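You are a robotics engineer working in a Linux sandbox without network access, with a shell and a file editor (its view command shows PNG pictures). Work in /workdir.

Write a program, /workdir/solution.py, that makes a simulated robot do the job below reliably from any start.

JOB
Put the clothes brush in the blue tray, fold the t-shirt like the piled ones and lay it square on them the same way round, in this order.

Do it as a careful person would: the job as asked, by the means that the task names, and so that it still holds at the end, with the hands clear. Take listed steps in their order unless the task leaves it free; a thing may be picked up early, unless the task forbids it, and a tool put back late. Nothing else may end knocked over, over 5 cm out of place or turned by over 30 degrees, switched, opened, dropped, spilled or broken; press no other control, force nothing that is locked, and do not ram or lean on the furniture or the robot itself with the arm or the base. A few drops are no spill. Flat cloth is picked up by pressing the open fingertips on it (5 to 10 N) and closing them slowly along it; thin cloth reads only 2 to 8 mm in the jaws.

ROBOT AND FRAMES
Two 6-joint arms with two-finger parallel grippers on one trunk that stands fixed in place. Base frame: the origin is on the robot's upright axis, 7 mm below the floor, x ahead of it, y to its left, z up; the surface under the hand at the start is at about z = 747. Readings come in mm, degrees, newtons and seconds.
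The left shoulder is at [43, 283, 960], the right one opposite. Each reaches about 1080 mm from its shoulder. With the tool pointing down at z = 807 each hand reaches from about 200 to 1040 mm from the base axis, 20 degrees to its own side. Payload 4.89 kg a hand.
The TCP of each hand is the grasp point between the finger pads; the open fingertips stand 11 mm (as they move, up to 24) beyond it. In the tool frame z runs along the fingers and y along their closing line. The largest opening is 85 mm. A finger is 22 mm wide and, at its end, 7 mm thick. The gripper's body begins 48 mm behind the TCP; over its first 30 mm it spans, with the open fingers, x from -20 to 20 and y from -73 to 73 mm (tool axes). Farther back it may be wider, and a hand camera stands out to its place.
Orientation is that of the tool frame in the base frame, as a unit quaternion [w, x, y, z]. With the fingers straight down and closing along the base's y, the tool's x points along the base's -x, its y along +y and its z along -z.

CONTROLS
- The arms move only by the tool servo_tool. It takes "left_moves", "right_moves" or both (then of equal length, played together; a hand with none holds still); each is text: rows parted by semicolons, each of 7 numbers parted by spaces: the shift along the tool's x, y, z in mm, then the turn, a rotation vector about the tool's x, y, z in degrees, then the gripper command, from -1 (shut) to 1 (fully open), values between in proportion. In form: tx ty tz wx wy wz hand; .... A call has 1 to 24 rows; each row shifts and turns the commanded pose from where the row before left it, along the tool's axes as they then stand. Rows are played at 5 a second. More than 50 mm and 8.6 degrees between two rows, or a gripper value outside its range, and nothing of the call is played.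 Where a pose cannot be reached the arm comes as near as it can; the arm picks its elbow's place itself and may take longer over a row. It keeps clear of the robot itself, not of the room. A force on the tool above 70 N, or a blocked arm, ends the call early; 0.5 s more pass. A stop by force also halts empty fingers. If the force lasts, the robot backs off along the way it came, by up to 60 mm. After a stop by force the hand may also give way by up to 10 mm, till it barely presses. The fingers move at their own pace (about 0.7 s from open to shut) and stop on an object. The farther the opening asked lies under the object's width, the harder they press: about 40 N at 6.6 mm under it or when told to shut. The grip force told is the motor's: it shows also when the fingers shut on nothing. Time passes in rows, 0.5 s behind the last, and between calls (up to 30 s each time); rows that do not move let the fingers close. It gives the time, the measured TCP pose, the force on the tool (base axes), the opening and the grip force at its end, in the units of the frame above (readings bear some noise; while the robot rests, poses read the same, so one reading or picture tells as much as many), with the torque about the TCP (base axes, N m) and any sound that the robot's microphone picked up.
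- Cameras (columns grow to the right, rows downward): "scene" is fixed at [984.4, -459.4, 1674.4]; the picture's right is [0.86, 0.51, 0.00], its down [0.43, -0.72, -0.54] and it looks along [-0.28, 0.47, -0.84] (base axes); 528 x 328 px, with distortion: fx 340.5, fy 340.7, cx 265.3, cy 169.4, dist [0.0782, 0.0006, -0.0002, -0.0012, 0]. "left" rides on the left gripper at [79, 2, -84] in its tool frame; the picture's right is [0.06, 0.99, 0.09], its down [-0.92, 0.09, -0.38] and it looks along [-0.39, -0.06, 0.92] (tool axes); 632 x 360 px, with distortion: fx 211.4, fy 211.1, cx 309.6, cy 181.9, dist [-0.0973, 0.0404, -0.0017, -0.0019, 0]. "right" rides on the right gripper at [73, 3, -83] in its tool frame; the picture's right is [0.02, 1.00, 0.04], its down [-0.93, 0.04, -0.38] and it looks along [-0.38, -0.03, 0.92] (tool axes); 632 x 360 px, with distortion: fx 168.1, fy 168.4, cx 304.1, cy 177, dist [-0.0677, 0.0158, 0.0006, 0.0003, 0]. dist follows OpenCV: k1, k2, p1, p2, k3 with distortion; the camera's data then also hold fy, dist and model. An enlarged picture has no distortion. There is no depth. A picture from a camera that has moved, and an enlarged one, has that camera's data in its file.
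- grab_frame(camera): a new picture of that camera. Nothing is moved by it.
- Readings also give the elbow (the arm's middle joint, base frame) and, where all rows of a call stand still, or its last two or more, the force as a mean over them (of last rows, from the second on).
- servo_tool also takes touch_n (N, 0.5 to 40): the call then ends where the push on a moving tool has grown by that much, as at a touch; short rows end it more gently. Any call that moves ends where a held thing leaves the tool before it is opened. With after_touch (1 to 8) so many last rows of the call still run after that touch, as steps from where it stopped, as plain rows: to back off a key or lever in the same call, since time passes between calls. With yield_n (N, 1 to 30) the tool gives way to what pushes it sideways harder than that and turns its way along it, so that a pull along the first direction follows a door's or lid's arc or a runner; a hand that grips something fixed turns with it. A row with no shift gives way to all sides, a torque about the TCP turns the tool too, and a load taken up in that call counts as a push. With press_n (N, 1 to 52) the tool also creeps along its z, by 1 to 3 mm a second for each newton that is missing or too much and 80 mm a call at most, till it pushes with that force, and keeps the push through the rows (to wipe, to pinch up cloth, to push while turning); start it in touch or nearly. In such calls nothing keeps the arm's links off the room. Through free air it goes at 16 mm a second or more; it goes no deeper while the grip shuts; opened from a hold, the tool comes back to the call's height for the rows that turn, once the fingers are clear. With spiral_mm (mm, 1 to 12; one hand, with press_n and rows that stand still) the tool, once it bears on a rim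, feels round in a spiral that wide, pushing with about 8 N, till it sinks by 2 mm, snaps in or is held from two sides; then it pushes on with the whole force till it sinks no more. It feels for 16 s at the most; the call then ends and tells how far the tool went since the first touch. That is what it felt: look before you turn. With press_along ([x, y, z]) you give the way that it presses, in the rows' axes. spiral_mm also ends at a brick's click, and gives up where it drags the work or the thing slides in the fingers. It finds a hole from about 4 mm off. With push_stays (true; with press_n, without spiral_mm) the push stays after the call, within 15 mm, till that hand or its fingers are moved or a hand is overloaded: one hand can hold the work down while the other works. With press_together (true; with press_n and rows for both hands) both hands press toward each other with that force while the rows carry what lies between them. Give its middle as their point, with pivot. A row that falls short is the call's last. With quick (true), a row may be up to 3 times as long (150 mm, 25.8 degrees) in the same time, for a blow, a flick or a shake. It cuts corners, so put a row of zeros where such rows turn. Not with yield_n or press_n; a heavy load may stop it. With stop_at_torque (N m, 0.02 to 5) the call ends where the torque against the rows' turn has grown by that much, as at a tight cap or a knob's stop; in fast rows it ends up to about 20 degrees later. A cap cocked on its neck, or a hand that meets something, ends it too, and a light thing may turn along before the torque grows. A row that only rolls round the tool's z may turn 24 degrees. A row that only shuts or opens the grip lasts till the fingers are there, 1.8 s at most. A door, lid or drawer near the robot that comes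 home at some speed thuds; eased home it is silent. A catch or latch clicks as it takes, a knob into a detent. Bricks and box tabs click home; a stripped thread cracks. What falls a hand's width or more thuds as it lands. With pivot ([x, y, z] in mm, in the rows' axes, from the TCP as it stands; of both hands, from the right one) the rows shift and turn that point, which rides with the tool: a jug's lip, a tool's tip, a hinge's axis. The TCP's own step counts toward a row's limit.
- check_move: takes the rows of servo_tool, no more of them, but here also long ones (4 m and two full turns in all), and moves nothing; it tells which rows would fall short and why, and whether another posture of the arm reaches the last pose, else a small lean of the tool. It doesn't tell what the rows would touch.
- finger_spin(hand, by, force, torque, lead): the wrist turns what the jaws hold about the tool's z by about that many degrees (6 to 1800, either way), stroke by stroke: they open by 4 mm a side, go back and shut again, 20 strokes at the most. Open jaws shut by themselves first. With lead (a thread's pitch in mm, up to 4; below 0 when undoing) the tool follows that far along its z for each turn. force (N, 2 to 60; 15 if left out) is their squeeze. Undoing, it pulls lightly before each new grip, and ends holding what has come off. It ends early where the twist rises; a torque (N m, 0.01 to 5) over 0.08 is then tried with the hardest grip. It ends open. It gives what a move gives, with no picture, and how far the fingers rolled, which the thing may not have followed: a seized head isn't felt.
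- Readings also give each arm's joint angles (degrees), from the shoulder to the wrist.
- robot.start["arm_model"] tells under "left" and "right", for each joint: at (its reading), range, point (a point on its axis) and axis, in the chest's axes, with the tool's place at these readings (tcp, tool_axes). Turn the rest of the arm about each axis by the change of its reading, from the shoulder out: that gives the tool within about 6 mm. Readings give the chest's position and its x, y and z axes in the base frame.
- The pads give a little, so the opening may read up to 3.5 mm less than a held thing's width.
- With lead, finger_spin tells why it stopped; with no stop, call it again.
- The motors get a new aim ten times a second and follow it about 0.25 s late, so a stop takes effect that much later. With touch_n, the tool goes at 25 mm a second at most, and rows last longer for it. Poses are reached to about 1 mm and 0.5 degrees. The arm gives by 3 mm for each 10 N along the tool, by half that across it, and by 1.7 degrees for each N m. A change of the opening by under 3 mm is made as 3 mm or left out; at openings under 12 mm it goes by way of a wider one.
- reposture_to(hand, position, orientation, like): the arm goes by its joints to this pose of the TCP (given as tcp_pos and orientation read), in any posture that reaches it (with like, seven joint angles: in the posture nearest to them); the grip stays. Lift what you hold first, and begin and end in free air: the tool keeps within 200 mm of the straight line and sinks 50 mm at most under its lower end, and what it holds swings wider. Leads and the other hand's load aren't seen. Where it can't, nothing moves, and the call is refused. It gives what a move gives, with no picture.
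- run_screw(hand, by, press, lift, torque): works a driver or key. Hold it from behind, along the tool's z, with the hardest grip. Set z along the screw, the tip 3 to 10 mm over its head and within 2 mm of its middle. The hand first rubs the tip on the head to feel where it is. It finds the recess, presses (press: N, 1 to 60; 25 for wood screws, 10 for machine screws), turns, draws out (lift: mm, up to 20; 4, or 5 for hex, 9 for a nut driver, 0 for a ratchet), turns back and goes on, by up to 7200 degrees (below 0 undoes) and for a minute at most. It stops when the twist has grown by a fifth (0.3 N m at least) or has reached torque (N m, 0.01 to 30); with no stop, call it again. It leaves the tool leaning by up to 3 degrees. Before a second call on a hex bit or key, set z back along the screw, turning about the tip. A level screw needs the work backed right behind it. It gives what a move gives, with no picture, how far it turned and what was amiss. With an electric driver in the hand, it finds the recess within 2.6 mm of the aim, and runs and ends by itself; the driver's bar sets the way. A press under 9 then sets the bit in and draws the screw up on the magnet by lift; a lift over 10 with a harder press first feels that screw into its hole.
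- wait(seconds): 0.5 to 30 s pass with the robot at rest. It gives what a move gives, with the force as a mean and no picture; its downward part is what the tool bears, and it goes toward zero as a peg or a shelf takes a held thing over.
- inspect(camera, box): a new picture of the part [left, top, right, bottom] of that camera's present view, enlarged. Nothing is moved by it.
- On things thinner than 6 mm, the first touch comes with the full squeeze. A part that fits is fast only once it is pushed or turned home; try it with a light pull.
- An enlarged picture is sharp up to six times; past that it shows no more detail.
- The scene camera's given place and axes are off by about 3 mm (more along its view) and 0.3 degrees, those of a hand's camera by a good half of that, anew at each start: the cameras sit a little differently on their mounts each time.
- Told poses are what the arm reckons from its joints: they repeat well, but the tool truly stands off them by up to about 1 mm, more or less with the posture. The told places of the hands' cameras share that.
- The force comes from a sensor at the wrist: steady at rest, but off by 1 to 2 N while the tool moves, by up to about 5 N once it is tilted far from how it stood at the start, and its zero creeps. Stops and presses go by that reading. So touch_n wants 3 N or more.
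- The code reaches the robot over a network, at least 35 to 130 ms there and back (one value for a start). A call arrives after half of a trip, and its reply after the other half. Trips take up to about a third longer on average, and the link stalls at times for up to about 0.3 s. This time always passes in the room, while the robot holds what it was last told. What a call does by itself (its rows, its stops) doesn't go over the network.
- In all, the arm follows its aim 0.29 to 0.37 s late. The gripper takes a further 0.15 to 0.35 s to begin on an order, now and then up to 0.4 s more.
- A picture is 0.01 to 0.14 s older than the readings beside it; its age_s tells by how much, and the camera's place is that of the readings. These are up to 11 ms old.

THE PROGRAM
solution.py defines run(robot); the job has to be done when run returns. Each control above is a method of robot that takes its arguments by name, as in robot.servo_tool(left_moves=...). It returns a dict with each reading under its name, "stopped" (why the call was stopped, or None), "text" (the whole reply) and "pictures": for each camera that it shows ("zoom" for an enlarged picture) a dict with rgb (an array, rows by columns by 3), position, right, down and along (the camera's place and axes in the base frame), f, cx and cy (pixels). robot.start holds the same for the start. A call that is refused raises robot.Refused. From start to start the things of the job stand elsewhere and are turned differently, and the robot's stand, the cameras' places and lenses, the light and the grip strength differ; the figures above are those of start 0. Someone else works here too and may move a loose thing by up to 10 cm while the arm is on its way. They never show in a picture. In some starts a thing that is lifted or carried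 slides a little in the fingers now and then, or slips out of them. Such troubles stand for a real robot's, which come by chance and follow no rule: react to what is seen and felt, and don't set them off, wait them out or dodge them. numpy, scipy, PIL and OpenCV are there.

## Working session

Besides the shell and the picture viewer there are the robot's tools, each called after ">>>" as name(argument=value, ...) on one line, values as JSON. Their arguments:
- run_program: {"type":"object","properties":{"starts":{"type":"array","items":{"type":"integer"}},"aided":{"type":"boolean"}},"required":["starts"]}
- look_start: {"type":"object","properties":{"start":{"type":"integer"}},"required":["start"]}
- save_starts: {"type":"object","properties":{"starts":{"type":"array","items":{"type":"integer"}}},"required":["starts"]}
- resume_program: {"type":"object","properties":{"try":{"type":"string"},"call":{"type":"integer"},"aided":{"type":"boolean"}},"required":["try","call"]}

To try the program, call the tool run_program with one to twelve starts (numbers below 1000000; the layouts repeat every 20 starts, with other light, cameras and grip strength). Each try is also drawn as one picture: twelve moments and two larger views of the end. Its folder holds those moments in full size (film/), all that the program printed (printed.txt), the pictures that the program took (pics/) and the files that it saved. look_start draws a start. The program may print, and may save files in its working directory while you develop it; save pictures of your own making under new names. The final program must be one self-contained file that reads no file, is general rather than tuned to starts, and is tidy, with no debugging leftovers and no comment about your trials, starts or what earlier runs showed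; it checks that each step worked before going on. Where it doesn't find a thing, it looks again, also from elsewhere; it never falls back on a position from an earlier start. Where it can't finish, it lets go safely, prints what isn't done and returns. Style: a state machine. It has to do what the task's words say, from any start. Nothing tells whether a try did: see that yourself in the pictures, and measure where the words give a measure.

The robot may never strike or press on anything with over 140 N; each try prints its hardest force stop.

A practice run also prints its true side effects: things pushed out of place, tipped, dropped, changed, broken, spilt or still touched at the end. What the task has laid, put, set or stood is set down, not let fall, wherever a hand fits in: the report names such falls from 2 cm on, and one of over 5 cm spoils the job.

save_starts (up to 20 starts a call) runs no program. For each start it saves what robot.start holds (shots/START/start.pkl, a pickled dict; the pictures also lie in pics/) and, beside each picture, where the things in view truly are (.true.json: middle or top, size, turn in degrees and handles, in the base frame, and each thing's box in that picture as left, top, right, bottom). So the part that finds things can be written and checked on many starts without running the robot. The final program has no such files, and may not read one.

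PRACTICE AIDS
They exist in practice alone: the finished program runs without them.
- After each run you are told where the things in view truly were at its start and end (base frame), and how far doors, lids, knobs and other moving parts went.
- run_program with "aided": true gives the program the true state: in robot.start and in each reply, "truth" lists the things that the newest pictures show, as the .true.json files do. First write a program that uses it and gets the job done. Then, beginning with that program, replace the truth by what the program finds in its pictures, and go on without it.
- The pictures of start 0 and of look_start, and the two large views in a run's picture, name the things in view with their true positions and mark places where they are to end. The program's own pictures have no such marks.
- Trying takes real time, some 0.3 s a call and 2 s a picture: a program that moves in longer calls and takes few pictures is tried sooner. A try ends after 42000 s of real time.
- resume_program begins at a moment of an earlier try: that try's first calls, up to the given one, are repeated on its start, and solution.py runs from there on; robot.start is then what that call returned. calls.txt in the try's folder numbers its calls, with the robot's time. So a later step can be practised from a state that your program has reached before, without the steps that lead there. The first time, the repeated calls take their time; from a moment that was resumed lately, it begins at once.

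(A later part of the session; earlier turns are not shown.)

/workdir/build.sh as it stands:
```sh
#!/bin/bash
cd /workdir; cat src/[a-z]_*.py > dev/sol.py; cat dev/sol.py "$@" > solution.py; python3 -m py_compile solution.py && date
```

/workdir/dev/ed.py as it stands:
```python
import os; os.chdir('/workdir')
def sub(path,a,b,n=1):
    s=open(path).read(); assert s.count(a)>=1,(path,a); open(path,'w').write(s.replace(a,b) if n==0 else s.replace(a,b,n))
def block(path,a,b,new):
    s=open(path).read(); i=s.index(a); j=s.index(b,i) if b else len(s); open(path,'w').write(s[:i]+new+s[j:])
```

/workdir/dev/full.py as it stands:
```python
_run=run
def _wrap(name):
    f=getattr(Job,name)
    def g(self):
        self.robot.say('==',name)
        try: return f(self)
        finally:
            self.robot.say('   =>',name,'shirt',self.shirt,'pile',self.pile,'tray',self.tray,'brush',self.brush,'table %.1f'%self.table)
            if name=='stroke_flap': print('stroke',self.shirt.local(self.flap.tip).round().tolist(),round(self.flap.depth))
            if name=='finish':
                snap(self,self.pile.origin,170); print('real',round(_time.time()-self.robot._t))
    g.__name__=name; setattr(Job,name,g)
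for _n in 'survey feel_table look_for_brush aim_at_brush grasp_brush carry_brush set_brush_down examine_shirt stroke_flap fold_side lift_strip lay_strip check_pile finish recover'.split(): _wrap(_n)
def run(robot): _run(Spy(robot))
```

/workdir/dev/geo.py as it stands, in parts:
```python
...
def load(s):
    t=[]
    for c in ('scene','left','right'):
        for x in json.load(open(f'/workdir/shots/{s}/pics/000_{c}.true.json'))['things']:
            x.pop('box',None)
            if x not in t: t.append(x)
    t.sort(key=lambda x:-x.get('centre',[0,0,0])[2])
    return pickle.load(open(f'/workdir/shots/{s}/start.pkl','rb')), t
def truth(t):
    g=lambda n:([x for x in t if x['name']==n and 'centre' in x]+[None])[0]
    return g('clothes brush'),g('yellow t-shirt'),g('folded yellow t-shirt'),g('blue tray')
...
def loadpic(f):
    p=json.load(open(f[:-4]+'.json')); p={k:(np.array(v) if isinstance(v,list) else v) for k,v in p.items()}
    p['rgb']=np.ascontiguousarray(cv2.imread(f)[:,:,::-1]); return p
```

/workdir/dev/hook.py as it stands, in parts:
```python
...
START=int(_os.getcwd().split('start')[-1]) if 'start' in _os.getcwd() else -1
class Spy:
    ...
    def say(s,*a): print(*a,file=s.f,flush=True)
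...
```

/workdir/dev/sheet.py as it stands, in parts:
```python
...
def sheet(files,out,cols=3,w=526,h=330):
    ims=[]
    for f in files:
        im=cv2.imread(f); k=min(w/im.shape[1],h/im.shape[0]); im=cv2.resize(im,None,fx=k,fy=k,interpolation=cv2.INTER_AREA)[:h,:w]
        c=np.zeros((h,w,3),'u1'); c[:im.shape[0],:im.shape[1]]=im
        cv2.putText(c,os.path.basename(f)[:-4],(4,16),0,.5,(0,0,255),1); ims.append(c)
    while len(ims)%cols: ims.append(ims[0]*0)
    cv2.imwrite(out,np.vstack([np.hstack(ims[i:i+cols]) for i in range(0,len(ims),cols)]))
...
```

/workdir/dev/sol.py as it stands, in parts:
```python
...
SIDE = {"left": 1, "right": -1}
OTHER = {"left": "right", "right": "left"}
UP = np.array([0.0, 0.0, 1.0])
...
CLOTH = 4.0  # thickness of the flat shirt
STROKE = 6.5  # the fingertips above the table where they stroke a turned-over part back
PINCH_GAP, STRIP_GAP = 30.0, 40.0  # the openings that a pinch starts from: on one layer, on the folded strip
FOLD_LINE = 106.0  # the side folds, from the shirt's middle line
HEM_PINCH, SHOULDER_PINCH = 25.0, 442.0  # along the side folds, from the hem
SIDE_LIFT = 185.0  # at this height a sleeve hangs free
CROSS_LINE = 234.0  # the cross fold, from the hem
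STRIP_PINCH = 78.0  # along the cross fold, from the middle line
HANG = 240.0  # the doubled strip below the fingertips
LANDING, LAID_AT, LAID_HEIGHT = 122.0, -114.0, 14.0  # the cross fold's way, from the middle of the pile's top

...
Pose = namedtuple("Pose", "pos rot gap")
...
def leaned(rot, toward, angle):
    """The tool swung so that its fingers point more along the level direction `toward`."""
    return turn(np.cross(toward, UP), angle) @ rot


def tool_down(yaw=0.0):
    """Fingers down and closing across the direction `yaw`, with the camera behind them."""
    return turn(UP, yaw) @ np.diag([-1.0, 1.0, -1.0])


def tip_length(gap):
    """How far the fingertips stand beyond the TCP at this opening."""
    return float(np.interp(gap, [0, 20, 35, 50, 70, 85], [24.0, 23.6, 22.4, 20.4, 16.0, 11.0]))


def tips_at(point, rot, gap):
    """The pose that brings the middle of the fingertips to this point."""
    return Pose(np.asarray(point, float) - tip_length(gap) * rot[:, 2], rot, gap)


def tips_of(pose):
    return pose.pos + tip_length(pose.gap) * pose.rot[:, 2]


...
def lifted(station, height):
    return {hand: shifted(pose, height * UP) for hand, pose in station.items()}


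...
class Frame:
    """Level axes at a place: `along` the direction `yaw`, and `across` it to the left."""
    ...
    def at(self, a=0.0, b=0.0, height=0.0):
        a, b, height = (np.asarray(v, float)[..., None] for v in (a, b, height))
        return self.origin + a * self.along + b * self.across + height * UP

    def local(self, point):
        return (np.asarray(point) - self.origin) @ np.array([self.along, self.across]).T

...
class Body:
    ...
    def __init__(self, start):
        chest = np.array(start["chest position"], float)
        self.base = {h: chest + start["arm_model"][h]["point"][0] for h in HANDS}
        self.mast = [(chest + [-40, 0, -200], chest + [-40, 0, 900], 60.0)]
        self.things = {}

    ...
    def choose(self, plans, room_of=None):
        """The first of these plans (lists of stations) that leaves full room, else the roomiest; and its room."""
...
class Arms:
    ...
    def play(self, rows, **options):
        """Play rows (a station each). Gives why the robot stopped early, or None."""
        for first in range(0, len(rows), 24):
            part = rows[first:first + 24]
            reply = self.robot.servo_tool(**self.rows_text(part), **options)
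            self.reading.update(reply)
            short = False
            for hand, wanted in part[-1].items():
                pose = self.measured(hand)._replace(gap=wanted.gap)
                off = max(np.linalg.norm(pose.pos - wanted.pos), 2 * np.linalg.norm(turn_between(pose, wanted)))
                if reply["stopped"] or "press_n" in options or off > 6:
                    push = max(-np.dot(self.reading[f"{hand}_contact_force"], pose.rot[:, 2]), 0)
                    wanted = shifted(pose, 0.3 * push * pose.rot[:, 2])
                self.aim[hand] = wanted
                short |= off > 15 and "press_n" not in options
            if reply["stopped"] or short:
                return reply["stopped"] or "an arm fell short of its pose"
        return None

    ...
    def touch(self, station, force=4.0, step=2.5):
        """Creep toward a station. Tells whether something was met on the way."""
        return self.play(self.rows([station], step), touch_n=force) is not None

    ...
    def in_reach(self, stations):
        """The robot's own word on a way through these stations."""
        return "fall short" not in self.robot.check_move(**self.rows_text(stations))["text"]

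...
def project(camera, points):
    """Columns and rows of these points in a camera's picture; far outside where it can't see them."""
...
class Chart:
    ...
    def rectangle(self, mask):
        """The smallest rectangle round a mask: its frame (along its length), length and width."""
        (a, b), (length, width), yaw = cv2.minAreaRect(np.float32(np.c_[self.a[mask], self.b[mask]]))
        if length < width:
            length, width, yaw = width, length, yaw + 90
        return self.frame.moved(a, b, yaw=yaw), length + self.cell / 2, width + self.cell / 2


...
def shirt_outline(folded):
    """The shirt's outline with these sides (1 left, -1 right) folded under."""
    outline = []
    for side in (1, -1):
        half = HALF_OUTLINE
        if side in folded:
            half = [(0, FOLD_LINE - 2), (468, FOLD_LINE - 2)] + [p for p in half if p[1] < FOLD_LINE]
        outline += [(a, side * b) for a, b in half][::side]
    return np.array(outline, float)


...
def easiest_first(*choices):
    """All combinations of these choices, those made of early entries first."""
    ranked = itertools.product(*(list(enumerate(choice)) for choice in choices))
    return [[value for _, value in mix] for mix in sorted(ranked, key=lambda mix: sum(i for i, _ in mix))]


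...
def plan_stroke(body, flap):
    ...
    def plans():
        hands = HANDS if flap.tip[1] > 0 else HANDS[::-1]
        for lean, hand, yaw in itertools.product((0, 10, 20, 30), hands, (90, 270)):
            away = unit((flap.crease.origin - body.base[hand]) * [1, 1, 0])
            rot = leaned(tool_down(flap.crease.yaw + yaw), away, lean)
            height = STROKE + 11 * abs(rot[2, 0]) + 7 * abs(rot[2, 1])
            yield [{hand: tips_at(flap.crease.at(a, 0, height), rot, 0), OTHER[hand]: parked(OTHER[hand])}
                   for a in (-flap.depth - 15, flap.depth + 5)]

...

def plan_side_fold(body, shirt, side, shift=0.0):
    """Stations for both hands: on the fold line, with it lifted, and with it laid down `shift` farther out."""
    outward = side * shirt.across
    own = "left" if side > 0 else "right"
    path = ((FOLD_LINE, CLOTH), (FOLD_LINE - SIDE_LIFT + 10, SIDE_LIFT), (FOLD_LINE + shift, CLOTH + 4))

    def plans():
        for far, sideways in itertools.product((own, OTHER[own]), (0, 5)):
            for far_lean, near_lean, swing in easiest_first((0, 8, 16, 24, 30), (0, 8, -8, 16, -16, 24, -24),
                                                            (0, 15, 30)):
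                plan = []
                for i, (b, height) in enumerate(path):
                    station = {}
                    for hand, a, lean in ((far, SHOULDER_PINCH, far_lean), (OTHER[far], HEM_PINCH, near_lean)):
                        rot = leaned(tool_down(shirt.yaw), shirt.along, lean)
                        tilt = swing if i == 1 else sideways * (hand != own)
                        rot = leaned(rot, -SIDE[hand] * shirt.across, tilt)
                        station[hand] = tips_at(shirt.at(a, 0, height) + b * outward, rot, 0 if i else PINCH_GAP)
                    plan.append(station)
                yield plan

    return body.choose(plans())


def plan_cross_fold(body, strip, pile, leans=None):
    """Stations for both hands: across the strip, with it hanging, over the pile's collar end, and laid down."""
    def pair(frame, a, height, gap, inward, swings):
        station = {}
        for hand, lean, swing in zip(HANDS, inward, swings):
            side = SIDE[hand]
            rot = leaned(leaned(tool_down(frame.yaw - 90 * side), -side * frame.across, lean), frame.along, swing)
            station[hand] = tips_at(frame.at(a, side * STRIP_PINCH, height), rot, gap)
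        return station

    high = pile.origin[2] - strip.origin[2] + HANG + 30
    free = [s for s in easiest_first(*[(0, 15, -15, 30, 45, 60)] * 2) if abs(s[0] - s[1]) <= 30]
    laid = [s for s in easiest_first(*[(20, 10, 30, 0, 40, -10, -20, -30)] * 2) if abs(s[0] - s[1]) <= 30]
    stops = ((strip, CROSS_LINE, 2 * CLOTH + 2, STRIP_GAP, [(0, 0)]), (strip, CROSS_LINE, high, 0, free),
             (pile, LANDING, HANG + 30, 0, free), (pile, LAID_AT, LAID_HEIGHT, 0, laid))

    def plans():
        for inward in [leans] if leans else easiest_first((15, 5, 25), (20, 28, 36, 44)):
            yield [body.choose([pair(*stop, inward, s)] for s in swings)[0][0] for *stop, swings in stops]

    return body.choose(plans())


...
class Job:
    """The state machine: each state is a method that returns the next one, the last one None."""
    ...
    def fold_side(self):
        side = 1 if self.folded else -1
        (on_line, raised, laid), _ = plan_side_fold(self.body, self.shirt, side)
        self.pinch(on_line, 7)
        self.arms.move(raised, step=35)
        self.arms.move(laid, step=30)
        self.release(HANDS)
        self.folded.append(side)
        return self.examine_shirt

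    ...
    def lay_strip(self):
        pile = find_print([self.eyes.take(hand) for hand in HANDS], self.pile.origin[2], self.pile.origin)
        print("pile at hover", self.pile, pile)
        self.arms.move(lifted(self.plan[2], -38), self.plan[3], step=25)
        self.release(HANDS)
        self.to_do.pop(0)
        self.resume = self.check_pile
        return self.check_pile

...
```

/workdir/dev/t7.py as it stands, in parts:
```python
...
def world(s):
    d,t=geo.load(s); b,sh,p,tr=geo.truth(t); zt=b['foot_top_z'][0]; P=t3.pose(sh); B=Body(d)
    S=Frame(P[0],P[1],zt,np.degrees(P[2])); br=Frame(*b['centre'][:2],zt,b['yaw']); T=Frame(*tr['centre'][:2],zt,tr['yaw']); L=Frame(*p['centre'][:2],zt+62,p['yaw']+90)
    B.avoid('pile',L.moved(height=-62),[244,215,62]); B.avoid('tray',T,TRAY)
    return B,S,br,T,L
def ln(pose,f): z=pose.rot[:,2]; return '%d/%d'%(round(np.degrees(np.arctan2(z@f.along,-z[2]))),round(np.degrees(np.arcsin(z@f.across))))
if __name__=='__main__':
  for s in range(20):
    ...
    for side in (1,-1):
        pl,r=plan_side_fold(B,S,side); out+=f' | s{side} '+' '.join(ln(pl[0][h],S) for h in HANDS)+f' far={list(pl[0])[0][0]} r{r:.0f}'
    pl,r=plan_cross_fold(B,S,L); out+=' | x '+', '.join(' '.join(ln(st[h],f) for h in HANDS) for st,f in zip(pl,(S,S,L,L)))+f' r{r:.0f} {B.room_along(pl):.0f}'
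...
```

```bash
cd /workdir && sed -n '/== examine_shirt/,$p' runs/011_start0/log.txt | cut -c1-230 | grep -v "camera': 'left\|=> " | uniq; ls runs/011_start0/pics/*.png | tail -14 | xargs python3 -c "
import sys; sys.path.insert(0,'dev'); import sheet; f=sys.argv[1:]; sheet.sheet([f[i] for i in (2,4,5,6,7,8,10,11,12,13)][1:],'dev/sheet.png')"
```

```text
== examine_shirt
#42 servo  real=82 t=78.8 | l [620.4,112.0,1273.5] F[0.3,0.7,-0.5] g85.2/0.0 | r [622.2,-232.7,1277.9] F[0.5,0.3,0.3] g85.2/0.0 
     T {corners: [[484,138,749],[463,-222,750],[954,-127,768],[866,215,750]],top_z: 771,own_corners: [[484,138,749],[463,-222,750],[719,-144,757],[876,207,750]],lies_open: 0.93,neck: [949,-74,749]}
#44 inspe {'camera': 'right', 'box': [257, 29, 496, 194]} real=83 
     T {corners: [[484,138,749],[463,-222,750],[954,-127,768],[866,215,750]],top_z: 771,own_corners: [[484,138,749],[463,-222,750],[719,-144,757],[876,207,750]],lies_open: 0.93,neck: [949,-74,749]}
== stroke_flap
#45 servo  real=86 t=82.8 | l [400.8,642.1,1240.2] F[0.1,0.0,-0.1] g85.2/0.1 | r [700.0,-113.3,818.9] F[0.1,-0.6,-0.3] g0.0/32.1 
#46 servo  real=88 t=84.1 | l [401.0,642.2,1199.9] F[-0.4,0.3,0.4] g85.2/0.1 | r [699.7,-113.3,779.0] F[0.6,-0.2,0.4] g0.0/32.5 
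#47 servo  real=115 t=87.7 | l [401.1,642.2,1199.9] F[-0.1,0.1,0.5] g85.2/0.1 | r [837.2,-347.2,778.6] F[0.3,0.2,-0.3] g0.0/32.2 
== examine_shirt
#48 servo  real=119 t=91.8 | l [620.8,112.9,1275.6] F[-0.4,0.6,0.2] g85.2/0.1 | r [621.9,-232.6,1280.3] F[0.6,0.1,0.0] g85.2/0.1 
     T {corners: [[484,138,749],[462,-222,750],[830,-340,754],[876,208,750]],top_z: 763,own_corners: [[484,138,749],[462,-222,750],[829,-328,751],[876,208,750]],lies_open: 1,neck: [952,-73,749]}
#50 inspe {'camera': 'right', 'box': [259, 29, 497, 195]} real=120 
     T {corners: [[484,138,749],[462,-222,750],[830,-340,754],[876,208,750]],top_z: 763,own_corners: [[484,138,749],[462,-222,750],[829,-328,751],[876,208,750]],lies_open: 1,neck: [952,-73,749]}
== fold_side
#51 servo  real=122 t=95.6 | l [490.8,-149.5,817.0] F[-0.1,0.2,0.4] g30.5/0.1 | r [904.5,-174.5,814.9] F[0.0,0.5,0.6] g30.5/0.1 
#52 servo  real=126 t=97.0 | l [491.2,-149.8,777.8] F[-0.1,0.1,0.3] g30.5/0.0 | r [905.1,-174.5,775.6] F[0.4,0.3,2.0] g30.5/0.6 
#53 servo {'press_n': 7} real=168 t=100.5 | l [491.1,-149.5,773.6] F[0.3,-0.3,6.1] g3.5/39.2 | r [906.3,-174.3,776.0] F[-1.0,-0.7,7.1] g2.8/39.8 
#54 servo  real=229 t=103.1 | l [503.3,36.7,953.2] F[-0.8,0.5,-0.6] g3.5/40.0 | r [910.1,-11.2,950.8] F[1.5,0.5,-0.2] g2.8/39.5 
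#55 servo  real=294 t=105.6 | l [491.0,-149.4,778.8] F[0.4,0.5,0.7] g3.5/39.5 | r [899.8,-173.9,778.5] F[-0.3,1.5,5.5] g2.8/40.0 
#56 servo  real=332 t=107.8 | l [490.8,-149.1,778.6] F[0.0,0.3,0.5] g27.5/0.1 | r [899.9,-173.8,779.2] F[0.6,0.0,0.5] g26.8/0.0 
#57 servo  real=340 t=109.1 | l [491.3,-150.0,848.7] F[0.1,0.1,-0.1] g27.5/0.1 | r [899.9,-174.3,846.8] F[-0.4,1.4,0.2] g26.8/0.0 
== examine_shirt
#58 servo  real=342 t=112.5 | l [623.1,108.6,1272.7] F[-0.1,-0.3,-0.2] g85.2/0.1 | r [622.7,-231.9,1279.7] F[0.4,0.0,-0.7] g85.2/0.0 
     T {corners: [[482,129,750],[469,-167,749],[922,-188,764],[876,193,751]],top_z: 772,own_corners: [[482,129,750],[467,-122,748],[846,-56,752],[876,193,751]],lies_open: 0.81,neck: [948,-88,749]}
#60 inspe {'camera': 'right', 'box': [258, 30, 497, 195]} real=343 
     T {corners: [[482,129,750],[469,-167,749],[922,-188,764],[876,193,751]],top_z: 772,own_corners: [[482,129,750],[467,-122,748],[846,-56,752],[876,193,751]],lies_open: 0.81,neck: [948,-88,749]}
== fold_side
#61 servo  real=346 t=116.9 | l [501.8,52.8,814.0] F[-0.1,-0.2,0.1] g30.0/0.0 | r [905.4,21.5,809.8] F[0.2,1.0,0.9] g30.5/0.0 
#62 servo  real=351 t=118.2 | l [501.3,53.3,774.8] F[0.1,0.5,0.5] g30.0/0.0 | r [905.7,21.5,775.8] F[0.1,1.2,11.0] g30.5/0.4 
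#63 servo {'press_n': 7} real=453 t=125.3 | l [501.8,52.7,774.0] F[0.2,-1.0,7.1] g4.8/10.5 | r [904.3,21.6,776.5] F[-1.1,0.9,7.5] g3.5/7.6 
#64 servo  real=483 t=127.7 | l [489.1,-121.5,956.2] F[0.3,0.3,-0.5] g4.8/9.9 | r [891.5,-151.6,951.6] F[0.1,1.1,0.2] g3.5/6.7 
#65 servo  real=518 t=130.2 | l [501.8,52.2,779.4] F[0.2,-0.5,0.5] g4.8/10.1 | r [903.9,21.9,778.4] F[-0.1,-1.5,7.0] g3.5/7.0 
#66 servo  real=549 t=132.6 | l [501.8,52.0,779.4] F[0.0,-0.2,0.5] g28.8/0.0 | r [903.8,22.0,779.7] F[-0.5,0.6,0.7] g27.5/0.0 
#67 servo  real=557 t=134.0 | l [501.5,52.4,848.9] F[0.0,0.3,-0.5] g28.8/0.0 | r [904.0,21.7,844.2] F[0.4,0.8,0.7] g27.5/0.0 
== examine_shirt
#68 servo  real=559 t=137.6 | l [618.4,97.8,1272.3] F[-0.5,0.0,-0.3] g85.2/0.0 | r [619.1,-244.5,1281.7] F[-0.1,0.7,-0.2] g85.2/0.0 
     T {corners: [[482,60,756],[468,-159,750],[925,-179,762],[942,25,766]],top_z: 771,own_corners: [[475,8,749],[467,-114,748],[844,-53,752],[848,-99,752]],lies_open: 0.59,neck: [949,-76,749]}
#70 inspe {'camera': 'right', 'box': [259, 29, 495, 195]} real=560 
     T {corners: [[482,60,756],[468,-159,750],[925,-179,762],[942,25,766]],top_z: 771,own_corners: [[475,8,749],[467,-114,748],[844,-53,752],[848,-99,752]],lies_open: 0.59,neck: [949,-76,749]}
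== lift_strip
#71 servo  real=562 t=141.0 | l [666.2,353.6,1090.1] F[-0.1,-0.2,0.6] g85.2/0.1 | r [402.7,-640.6,1203.3] F[0.0,-0.1,0.0] g85.2/0.1 
     T {corners: [[482,60,756],[468,-159,750],[925,-179,762],[942,25,766]],top_z: 771,own_corners: [[475,8,749],[467,-114,748],[844,-53,752],[848,-99,752]],lies_open: 0.59,neck: [949,-76,749]}
#73 servo  real=566 t=145.4 | l [708.7,29.8,817.1] F[-0.7,0.7,0.3] g39.5/0.1 | r [695.8,-138.7,819.4] F[0.8,0.0,0.5] g40.5/0.1 
#74 servo  real=572 t=146.8 | l [708.9,30.0,777.2] F[-0.4,0.4,2.7] g39.5/0.4 | r [695.6,-138.8,778.8] F[1.1,-0.3,0.3] g40.5/0.1 
#75 servo {'press_n': 8} real=613 t=149.9 | l [708.5,29.4,777.1] F[-1.9,0.8,8.7] g4.8/39.6 | r [696.2,-137.2,777.5] F[-0.2,-0.7,8.3] g4.0/39.6 
#76 servo  real=647 t=152.6 | l [709.2,33.3,1089.4] F[-0.4,0.4,-0.6] g4.5/39.7 | r [696.1,-139.4,1087.7] F[1.2,0.7,-0.6] g4.0/39.3 
#77 servo  real=688 t=156.5 | l [720.5,463.8,1086.2] F[-0.6,-0.5,-0.7] g4.5/39.6 | r [746.5,292.6,1081.1] F[0.9,1.2,0.9] g3.5/39.5 
== lay_strip
     T {corners: [[683,473,867],[727,271,853],[827,276,863],[781,497,862]],top_z: 1079,own_corners: [[735,456,846],[757,278,843],[746,372,914],[758,369,903]],lies_open: 0.11,neck: [778,384,832]}
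#79 grab_ {'camera': 'right'} real=691 
     T {corners: [[681,473,867],[727,271,854],[823,275,863],[780,496,861]],top_z: 1079,own_corners: [[732,455,845],[757,277,844],[744,372,914],[755,369,903]],lies_open: 0.11,neck: [775,383,832]}
#80 servo  real=747 t=160.5 | l [486.5,416.1,836.1] F[-4.3,5.3,16.1] g4.5/39.8 | r [522.1,247.3,837.8] F[-1.7,-1.0,13.7] g3.5/39.5 
#81 servo  real=805 t=163.8 | l [484.1,417.8,837.6] F[-0.9,0.3,0.4] g28.5/0.0 | r [520.2,247.2,839.0] F[0.1,0.4,0.4] g27.5/0.0 
#82 servo  real=819 t=165.1 | l [487.6,415.3,900.7] F[-1.1,0.4,-0.4] g28.5/0.0 | r [523.0,247.8,901.3] F[0.6,0.7,-0.5] g27.5/0.0 
== check_pile
#83 servo  real=824 t=170.3 | l [666.1,353.4,1087.9] F[-0.4,0.4,-0.1] g85.2/0.1 | r [400.2,-639.2,1201.7] F[0.4,0.3,-0.2] g85.2/0.1 
     T {corners: [[480,435,822],[525,221,824],[735,257,847],[681,499,819]],top_z: 848,own_corners: [[698,455,817],[726,270,812],[650,360,818],[666,356,822]],lies_open: 0.33,neck: [731,380,811]}
== finish
#85 servo  real=826 t=173.4 | l [401.5,640.8,1200.2] F[0.4,-0.2,0.2] g85.2/0.0 | r [400.6,-639.1,1201.5] F[0.0,-0.3,-0.4] g85.2/0.0 
#86 inspe {'camera': 'scene', 'box': [227, 47, 360, 142]} real=827 
     T {corners: [[480,435,822],[525,221,824],[735,257,847],[681,499,819]],top_z: 848,own_corners: [[698,455,817],[726,270,812],[650,360,818],[666,356,822]],lies_open: 0.33,neck: [731,380,811]}
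```

View /workdir/dev/sheet.png

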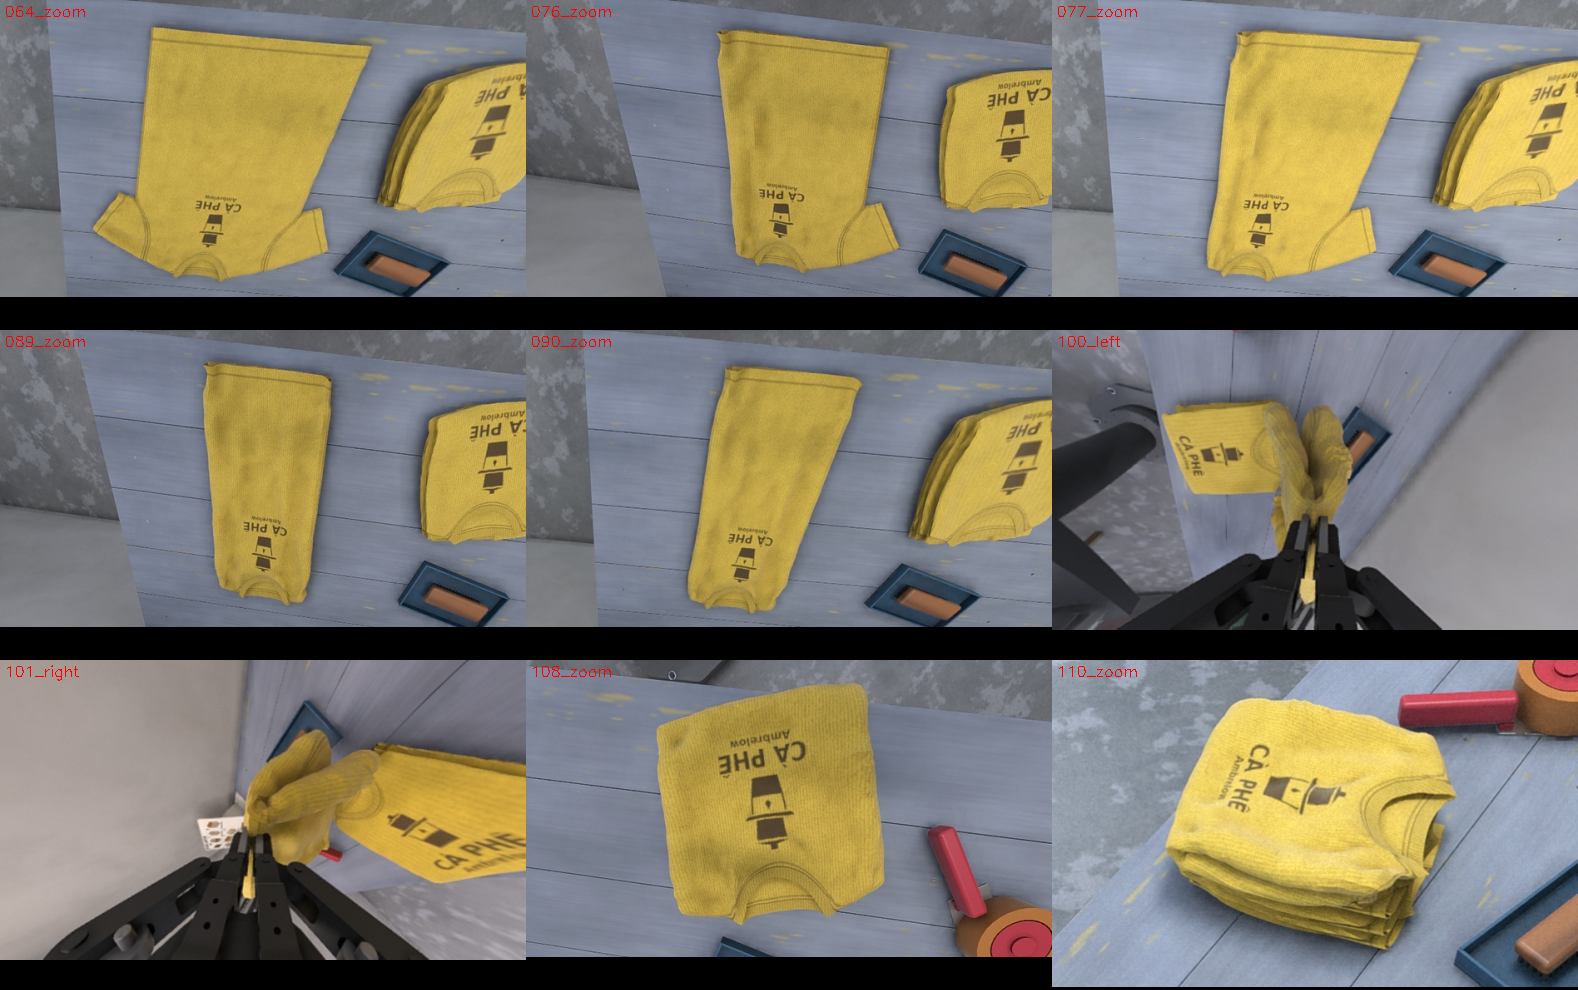

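View /workdir/runs/011_start0/film.png

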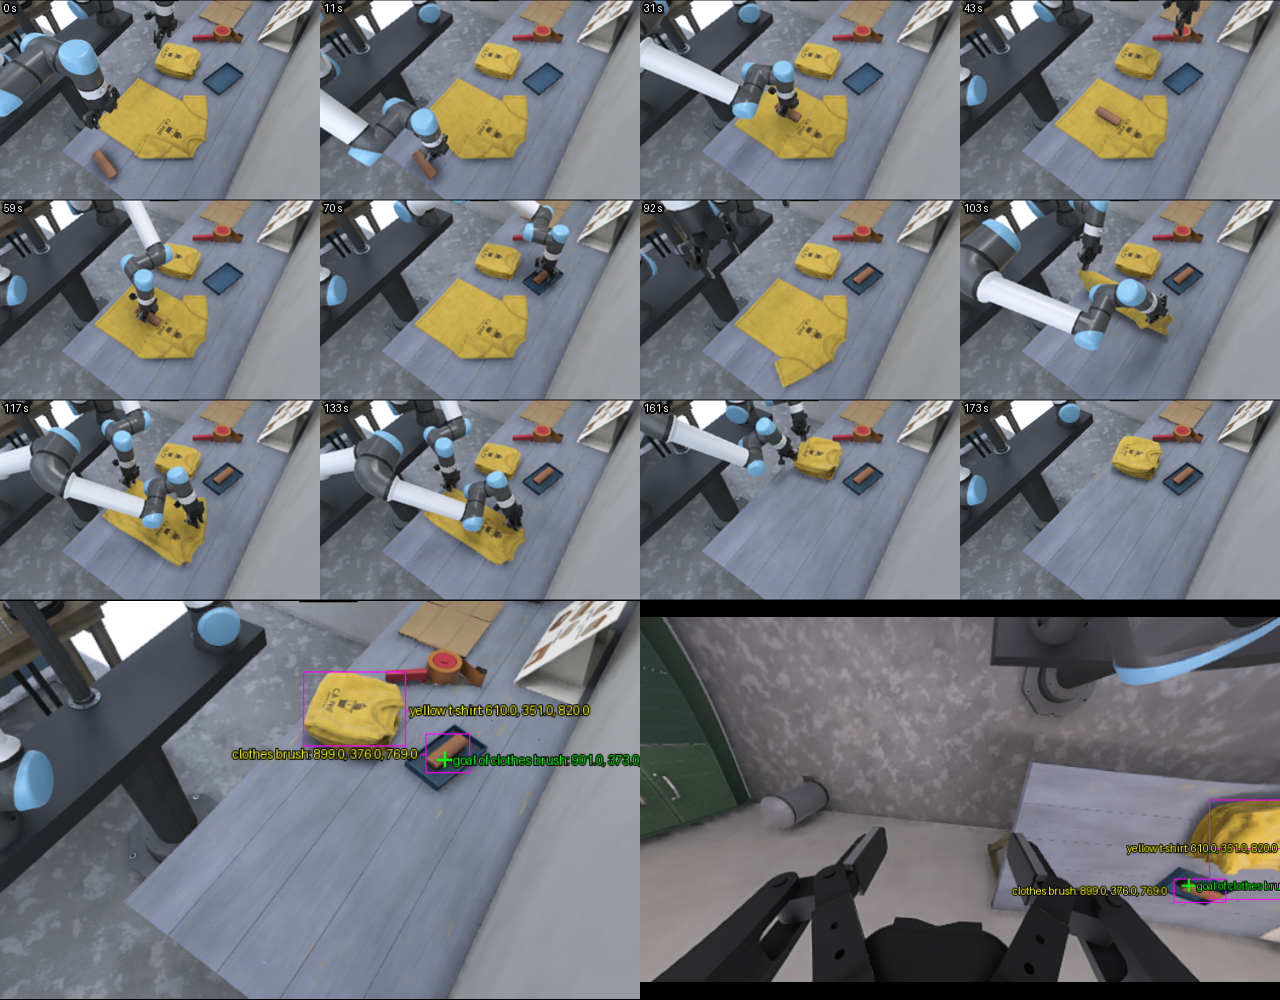

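```bash
cd /workdir && sed -n '/== grasp_brush/,/== examine/p' runs/011_start0/log.txt | grep -v '  T \|=> ' | cut -c1-150 | sed -n '1,14p;28,45p'
cat > dev/ev.py <<'E'
import sys,glob,re,ast,os,cv2,numpy as np
sys.path.insert(0,'/workdir/dev')
import geo
from sol import Frame
def truths(d):
    out=[]
    for l in open(d+'/log.txt'):
        if l.startswith('     T'): out.append(ast.literal_eval(re.sub(r'([a-z_]+):',r'"\1":',l[7:])))
    return out
def pile_of(d,s):
    p=geo.truth(geo.load(s%20)[1])[2]; F=Frame(*p['centre'][:2],p['foot_top_z'][1],p['yaw']+90)
    for l in open(d+'/log.txt'):
        if l.startswith('     P'):
            x,y,z,w=map(float,l.split()[1:]); 
            if z>F.origin[2]-12: F=Frame(x,y,z,w+90)
    return F
if __name__=='__main__':
  tiles=[]
  for d in [d for a in sys.argv[1:] for d in sorted(glob.glob(f'/workdir/runs/{a}*'),key=lambda d:int(d.split('start')[-1]))]:
    s=int(d.split('start')[-1]); F=pile_of(d,s); T=truths(d)
    L=lambda q:'(%d %d %d)'%(*F.local(q).round(),q[2]-F.origin[2])
    if T: t=T[-1]; print(s,'cor',*map(L,t['corners']),'hem',*map(L,t['own_corners'][:2]),'slv',*map(L,t['own_corners'][2:]),'neck',L(t['neck']),'top',round(t['top_z']-F.origin[2]))
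    pics=[geo.loadpic(f) for f in sorted(glob.glob(d+'/pics/*.png'))[-5:]]
    top=min(pics[::-1],key=lambda p:np.linalg.norm(F.local(p['position']))//60)
    A,B=np.meshgrid(np.arange(165,-165,-1.),np.arange(150,-150,-1.),indexing='ij')
    u,v=geo.project(top,F.at(A,B,14)); im=cv2.remap(top['rgb'],u.astype('f4'),v.astype('f4'),1)
    for m,c in ((0,(0,0,255)),(25,(255,0,0))): cv2.rectangle(im,(150-108-m,165-122-m),(150+108+m,165+122+m),c,1)
    cv2.putText(im,os.path.basename(d),(3,12),0,.45,(255,255,255),1)
    z=pics[-1]['rgb']; h,w=z.shape[:2]; z=z[int(h*.08):int(h*.98),max(0,w//2-int(h*.5)):w//2+int(h*.5)]
    tiles.append(np.hstack([im,cv2.resize(z,(360,330),interpolation=cv2.INTER_AREA)]))
  n=2 if len(tiles)<5 else 3
  while len(tiles)%n: tiles.append(tiles[0]*0)
  cv2.imwrite('/workdir/dev/sheet.png',np.vstack([np.hstack(tiles[i:i+n]) for i in range(0,len(tiles),n)])[:,:,::-1])
E
cd dev; python3 - <<'E'
from ed import *
sub('dev/hook.py','''            return rep
''','''                P=[t for t in rep.get('truth') or [] if t['name']=='folded yellow t-shirt' and 'centre' in t]
                if P: t=max(P,key=lambda t:t['centre'][2]); s.say('     P',*t['centre'][:2],t['foot_top_z'][1],t['yaw'])
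            return rep
''')
sub('src/a_head.py','''FOLD_LINE = 106.0  # the side folds, from the shirt's middle line
HEM_PINCH, SHOULDER_PINCH = 25.0, 442.0  # along the side folds, from the hem
''','''# Where a side fold is pinched. It runs narrower at the hem, which spreads while it hangs.
HEM_PINCH, SHOULDER_PINCH = (25.0, 92.0), (445.0, 100.0)
''')
sub('src/a_head.py',"CROSS_LINE = 234.0","CROSS_LINE = 240.0")
sub('src/a_head.py',"STRIP_PINCH = 78.0","STRIP_PINCH = 74.0")
sub('src/a_head.py',"122.0, -114.0, 14.0","122.0, -108.0, 30.0")
block('src/a_head.py','def tips_at','def tips_of','''def tips_at(point, rot, gap):
    """The pose with the middle of the fingertips over this point and their lowest edge level with it."""
    return Pose(np.asarray(point, float) - tip_length(gap) * rot[:, 2] + 11 * abs(rot[2, 0]) * UP, rot, gap)


''')
sub('src/d_see.py',"half = [(0, FOLD_LINE - 2), (468, FOLD_LINE - 2)] + [p for p in half if p[1] < FOLD_LINE]","half = [(0, HEM_PINCH[1]), (470, SHOULDER_PINCH[1])] + [p for p in half if p[1] < SHOULDER_PINCH[1]]")
sub('src/e_plan.py','''            height = STROKE + 11 * abs(rot[2, 0]) + 7 * abs(rot[2, 1])
            yield [{hand: tips_at(flap.crease.at(a, 0, height), rot, 0)''','''            yield [{hand: tips_at(flap.crease.at(a, 0, STROKE), rot, 0)''')
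block('src/e_plan.py','def plan_side_fold','def plan_cross_fold','''def plan_side_fold(body, shirt, side):
    """Stations for both hands: on the fold line, with it lifted, and with it laid down again."""
    own = "left" if side > 0 else "right"
    path = ((0, CLOTH + 1), (SIDE_LIFT - 10, SIDE_LIFT), (0, CLOTH + 3))

    def plans():
        for far, sideways in itertools.product((own, OTHER[own]), (0, 5)):
            for far_lean, near_lean, swing in easiest_first((0, 8, 16, 24, 30), (0, 8, -8, 16, -16, 24, -24),
                                                            (0, 15, 30)):
                plan = []
                for i, (inward, height) in enumerate(path):
                    station = {}
                    for hand, (a, b), lean in ((far, SHOULDER_PINCH, far_lean), (OTHER[far], HEM_PINCH, near_lean)):
                        rot = leaned(tool_down(shirt.yaw), shirt.along, lean)
                        tilt = swing if i == 1 else sideways * (hand != own)
                        rot = leaned(rot, -SIDE[hand] * shirt.across, tilt)
                        station[hand] = tips_at(shirt.at(a, side * (b - inward), height), rot, 0 if i else PINCH_GAP)
                    plan.append(station)
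                yield plan

    return body.choose(plans())[0]


''')
sub('src/a_head.py',"SIDE_LIFT = 185.0","SIDE_LIFT = 192.0")
sub('src/g_job.py',"(on_line, raised, laid), _ = plan_side_fold","on_line, raised, laid = plan_side_fold")
sub('src/g_job.py','''self.plan[3], step=25)
''','''self.plan[3], step=25)
        self.arms.touch(lifted(self.plan[3], -LAID_HEIGHT), 4, 4)
''')
E
cat >> full.py <<'E'
HEM_PINCH,SHOULDER_PINCH,PINCH_GAP={2:((25,92),(445,100),30),3:((25,84),(445,102),30),4:((25,92),(445,100),22)}.get(START//20,(HEM_PINCH,SHOULDER_PINCH,PINCH_GAP))
E
cd ..; ./build.sh dev/hook.py dev/full.py; python3 dev/ev.py 011; sed -i 's/pl,r=plan_side_fold(B,S,side);/pl=plan_side_fold(B,S,side); r=min(map(B.room,pl));/' dev/t7.py; cd dev; python3 t7.py | sed 's/[-0-9]*\/[-0-9]*,\? //g'
```

```text
== grasp_brush
#13 servo  real=18 t=22.3 | r [636.0,-348.5,813.1] F[0.5,-0.2,0.1] g85.2/0.2 
#14 grab_ {'camera': 'right'} real=18 
#15 servo {'touch_n': 6} real=20 t=24.6 | r [636.2,-348.9,781.1] F[0.6,-0.4,0.6] g85.2/0.1 
#16 servo  real=22 t=27.2 | r [636.1,-348.8,781.3] F[0.7,-0.5,0.0] g44.0/39.7 
== carry_brush
#17 servo  real=23 t=28.6 | r [635.6,-348.9,825.8] F[0.5,-0.2,-1.5] g44.0/39.5 
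#18 servo  real=26 t=31.5 | r [672.9,-54.4,824.4] F[0.2,-1.0,-1.4] g44.0/39.4 
== set_brush_down
#19 servo {'touch_n': 5} real=39 t=35.4 | r [672.8,-54.6,784.2] F[0.3,-1.3,1.9] g44.0/39.2 stopped in row 17 (right hand): the force on the tool chang
#20 servo  real=42 t=36.8 | r [672.9,-54.6,783.4] F[0.6,-0.5,0.1] g68.8/0.1 
#21 servo  real=43 t=38.1 | r [672.6,-54.7,853.9] F[0.7,-0.4,-0.9] g68.8/0.1 
== look_for_brush
#22 servo  real=46 t=42.5 | l [827.1,370.3,1064.9] F[-0.4,0.3,0.0] g85.2/0.1 | r [400.9,-640.9,1198.7] F[0.5,0.0,-0.3] g85.2/0.0 
#33 servo  real=70 t=64.2 | l [897.9,374.0,823.0] F[-0.2,-0.1,-0.9] g43.5/39.4 
#34 grab_ {'camera': 'left'} real=70 
== set_brush_down
#35 servo {'touch_n': 5} real=75 t=68.2 | l [898.5,374.0,781.5] F[-0.5,0.3,-0.3] g43.5/40.3 stopped in row 17 (left hand): the force on the tool chang
#36 servo  real=75 t=69.6 | l [898.6,374.1,781.5] F[-0.2,0.2,0.0] g67.5/0.0 
#37 servo  real=76 t=70.9 | l [898.0,374.0,851.1] F[-0.1,0.3,-0.3] g67.5/0.1 
== look_for_brush
#38 servo  real=78 t=74.1 | l [826.9,372.9,1066.8] F[-0.2,0.1,-0.6] g85.2/0.0 | r [400.9,-640.4,1198.1] F[0.4,0.7,-0.2] g85.2/0.1 
#39 inspe {'camera': 'left', 'box': [227, 26, 453, 206]} real=79 
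#40 servo  real=80 t=75.5 | l [826.8,373.0,1066.7] F[-0.2,0.1,-0.5] g85.2/0.1 | r [400.8,-640.4,1198.1] F[0.6,0.5,-0.3] g85.2/0.1 
#41 inspe {'camera': 'left', 'box': [227, 25, 452, 206]} real=80 
== examine_shirt
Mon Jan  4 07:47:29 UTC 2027
0 cor (-125 111 13) (-122 -108 15) (91 -112 38) (84 135 10) hem (93 89 8) (85 -98 3) slv (27 5 9) (42 -2 13) neck (111 9 2) top 39
 0 brush l r41 | s1 far=r r63 | s-1 far=r r62 | x r84 84 0.6s
 1 brush l r90 | s1 far=l r89 | s-1 far=r r58 | x r64 64 0.1s
 2 brush l r89 | s1 far=l r58 | s-1 far=r r72 | x r70 70 0.1s
 3 brush l r51 | s1 far=l r69 | s-1 far=r r56 | x r55 55 0.1s
 4 brush l r71 | s1 far=l r65 | s-1 far=r r73 | x r58 58 0.1s
 5 brush l r90 | s1 far=l r94 | s-1 far=r r79 | x r19 19 0.5s
 6 brush l r61 | s1 far=l r78 | s-1 far=r r60 | x r67 67 0.1s
 7 brush l r90 | s1 far=l r63 | s-1 far=r r82 | x r58 58 0.1s
 8 brush l r77 | s1 far=l r83 | s-1 far=r r70 | x r81 81 0.1s
 9 brush l r90 | s1 far=l r83 | s-1 far=r r94 | x r62 62 0.1s
10 brush l r90 | s1 far=l r72 | s-1 far=r r88 | x r38 38 0.5s
11 brush l r90 | s1 far=l r78 | s-1 far=r r57 | x r63 63 0.1s
12 brush l r61 | s1 far=l r65 | s-1 far=r r59 | x r81 81 0.1s
13 brush l r90 | s1 far=l r59 | s-1 far=r r97 | x r56 56 0.1s
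14 brush l r90 | s1 far=l r79 | s-1 far=r r61 | x r71 71 0.0s
15 brush l r76 | s1 far=l r78 | s-1 far=r r66 | x r84 85 0.1s
16 brush l r90 | s1 far=l r64 | s-1 far=r r64 | x r57 57 0.0s
17 brush l r58 | s1 far=l r71 | s-1 far=r r59 | x r79 79 0.1s
18 brush r r60 | s1 far=l r56 | s-1 far=r r64 | x r84 85 0.2s
19 brush l r-14 | s1 far=r r74 | s-1 far=r r59 | x r73 73 0.5s
```

View /workdir/dev/sheet.png

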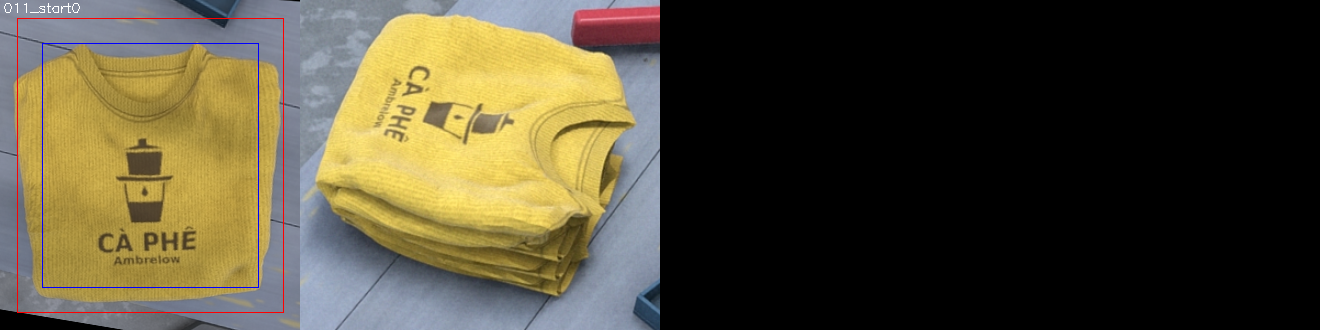

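```bash
cd /workdir && sed -i '$d' dev/full.py && cat >> dev/full.py <<'E'
_pinch=Job.pinch
def _p(self,st,force):
    _pinch(self,st,force)
    if force==8 and not self.arms.in_reach(self.plan[1:]): print('NOT IN REACH')
Job.pinch=_p
E
cat > dev/var.py <<'E'
HEM_PINCH,SHOULDER_PINCH,PINCH_GAP,STRIP_PINCH={2:((25,95),(445,95),30,70),3:((25,104),(448,86),30,70),4:((25,97),(445,92),22,58)}[START//20]
E
./build.sh dev/hook.py dev/full.py dev/var.py
```

```text
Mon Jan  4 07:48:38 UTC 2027
```

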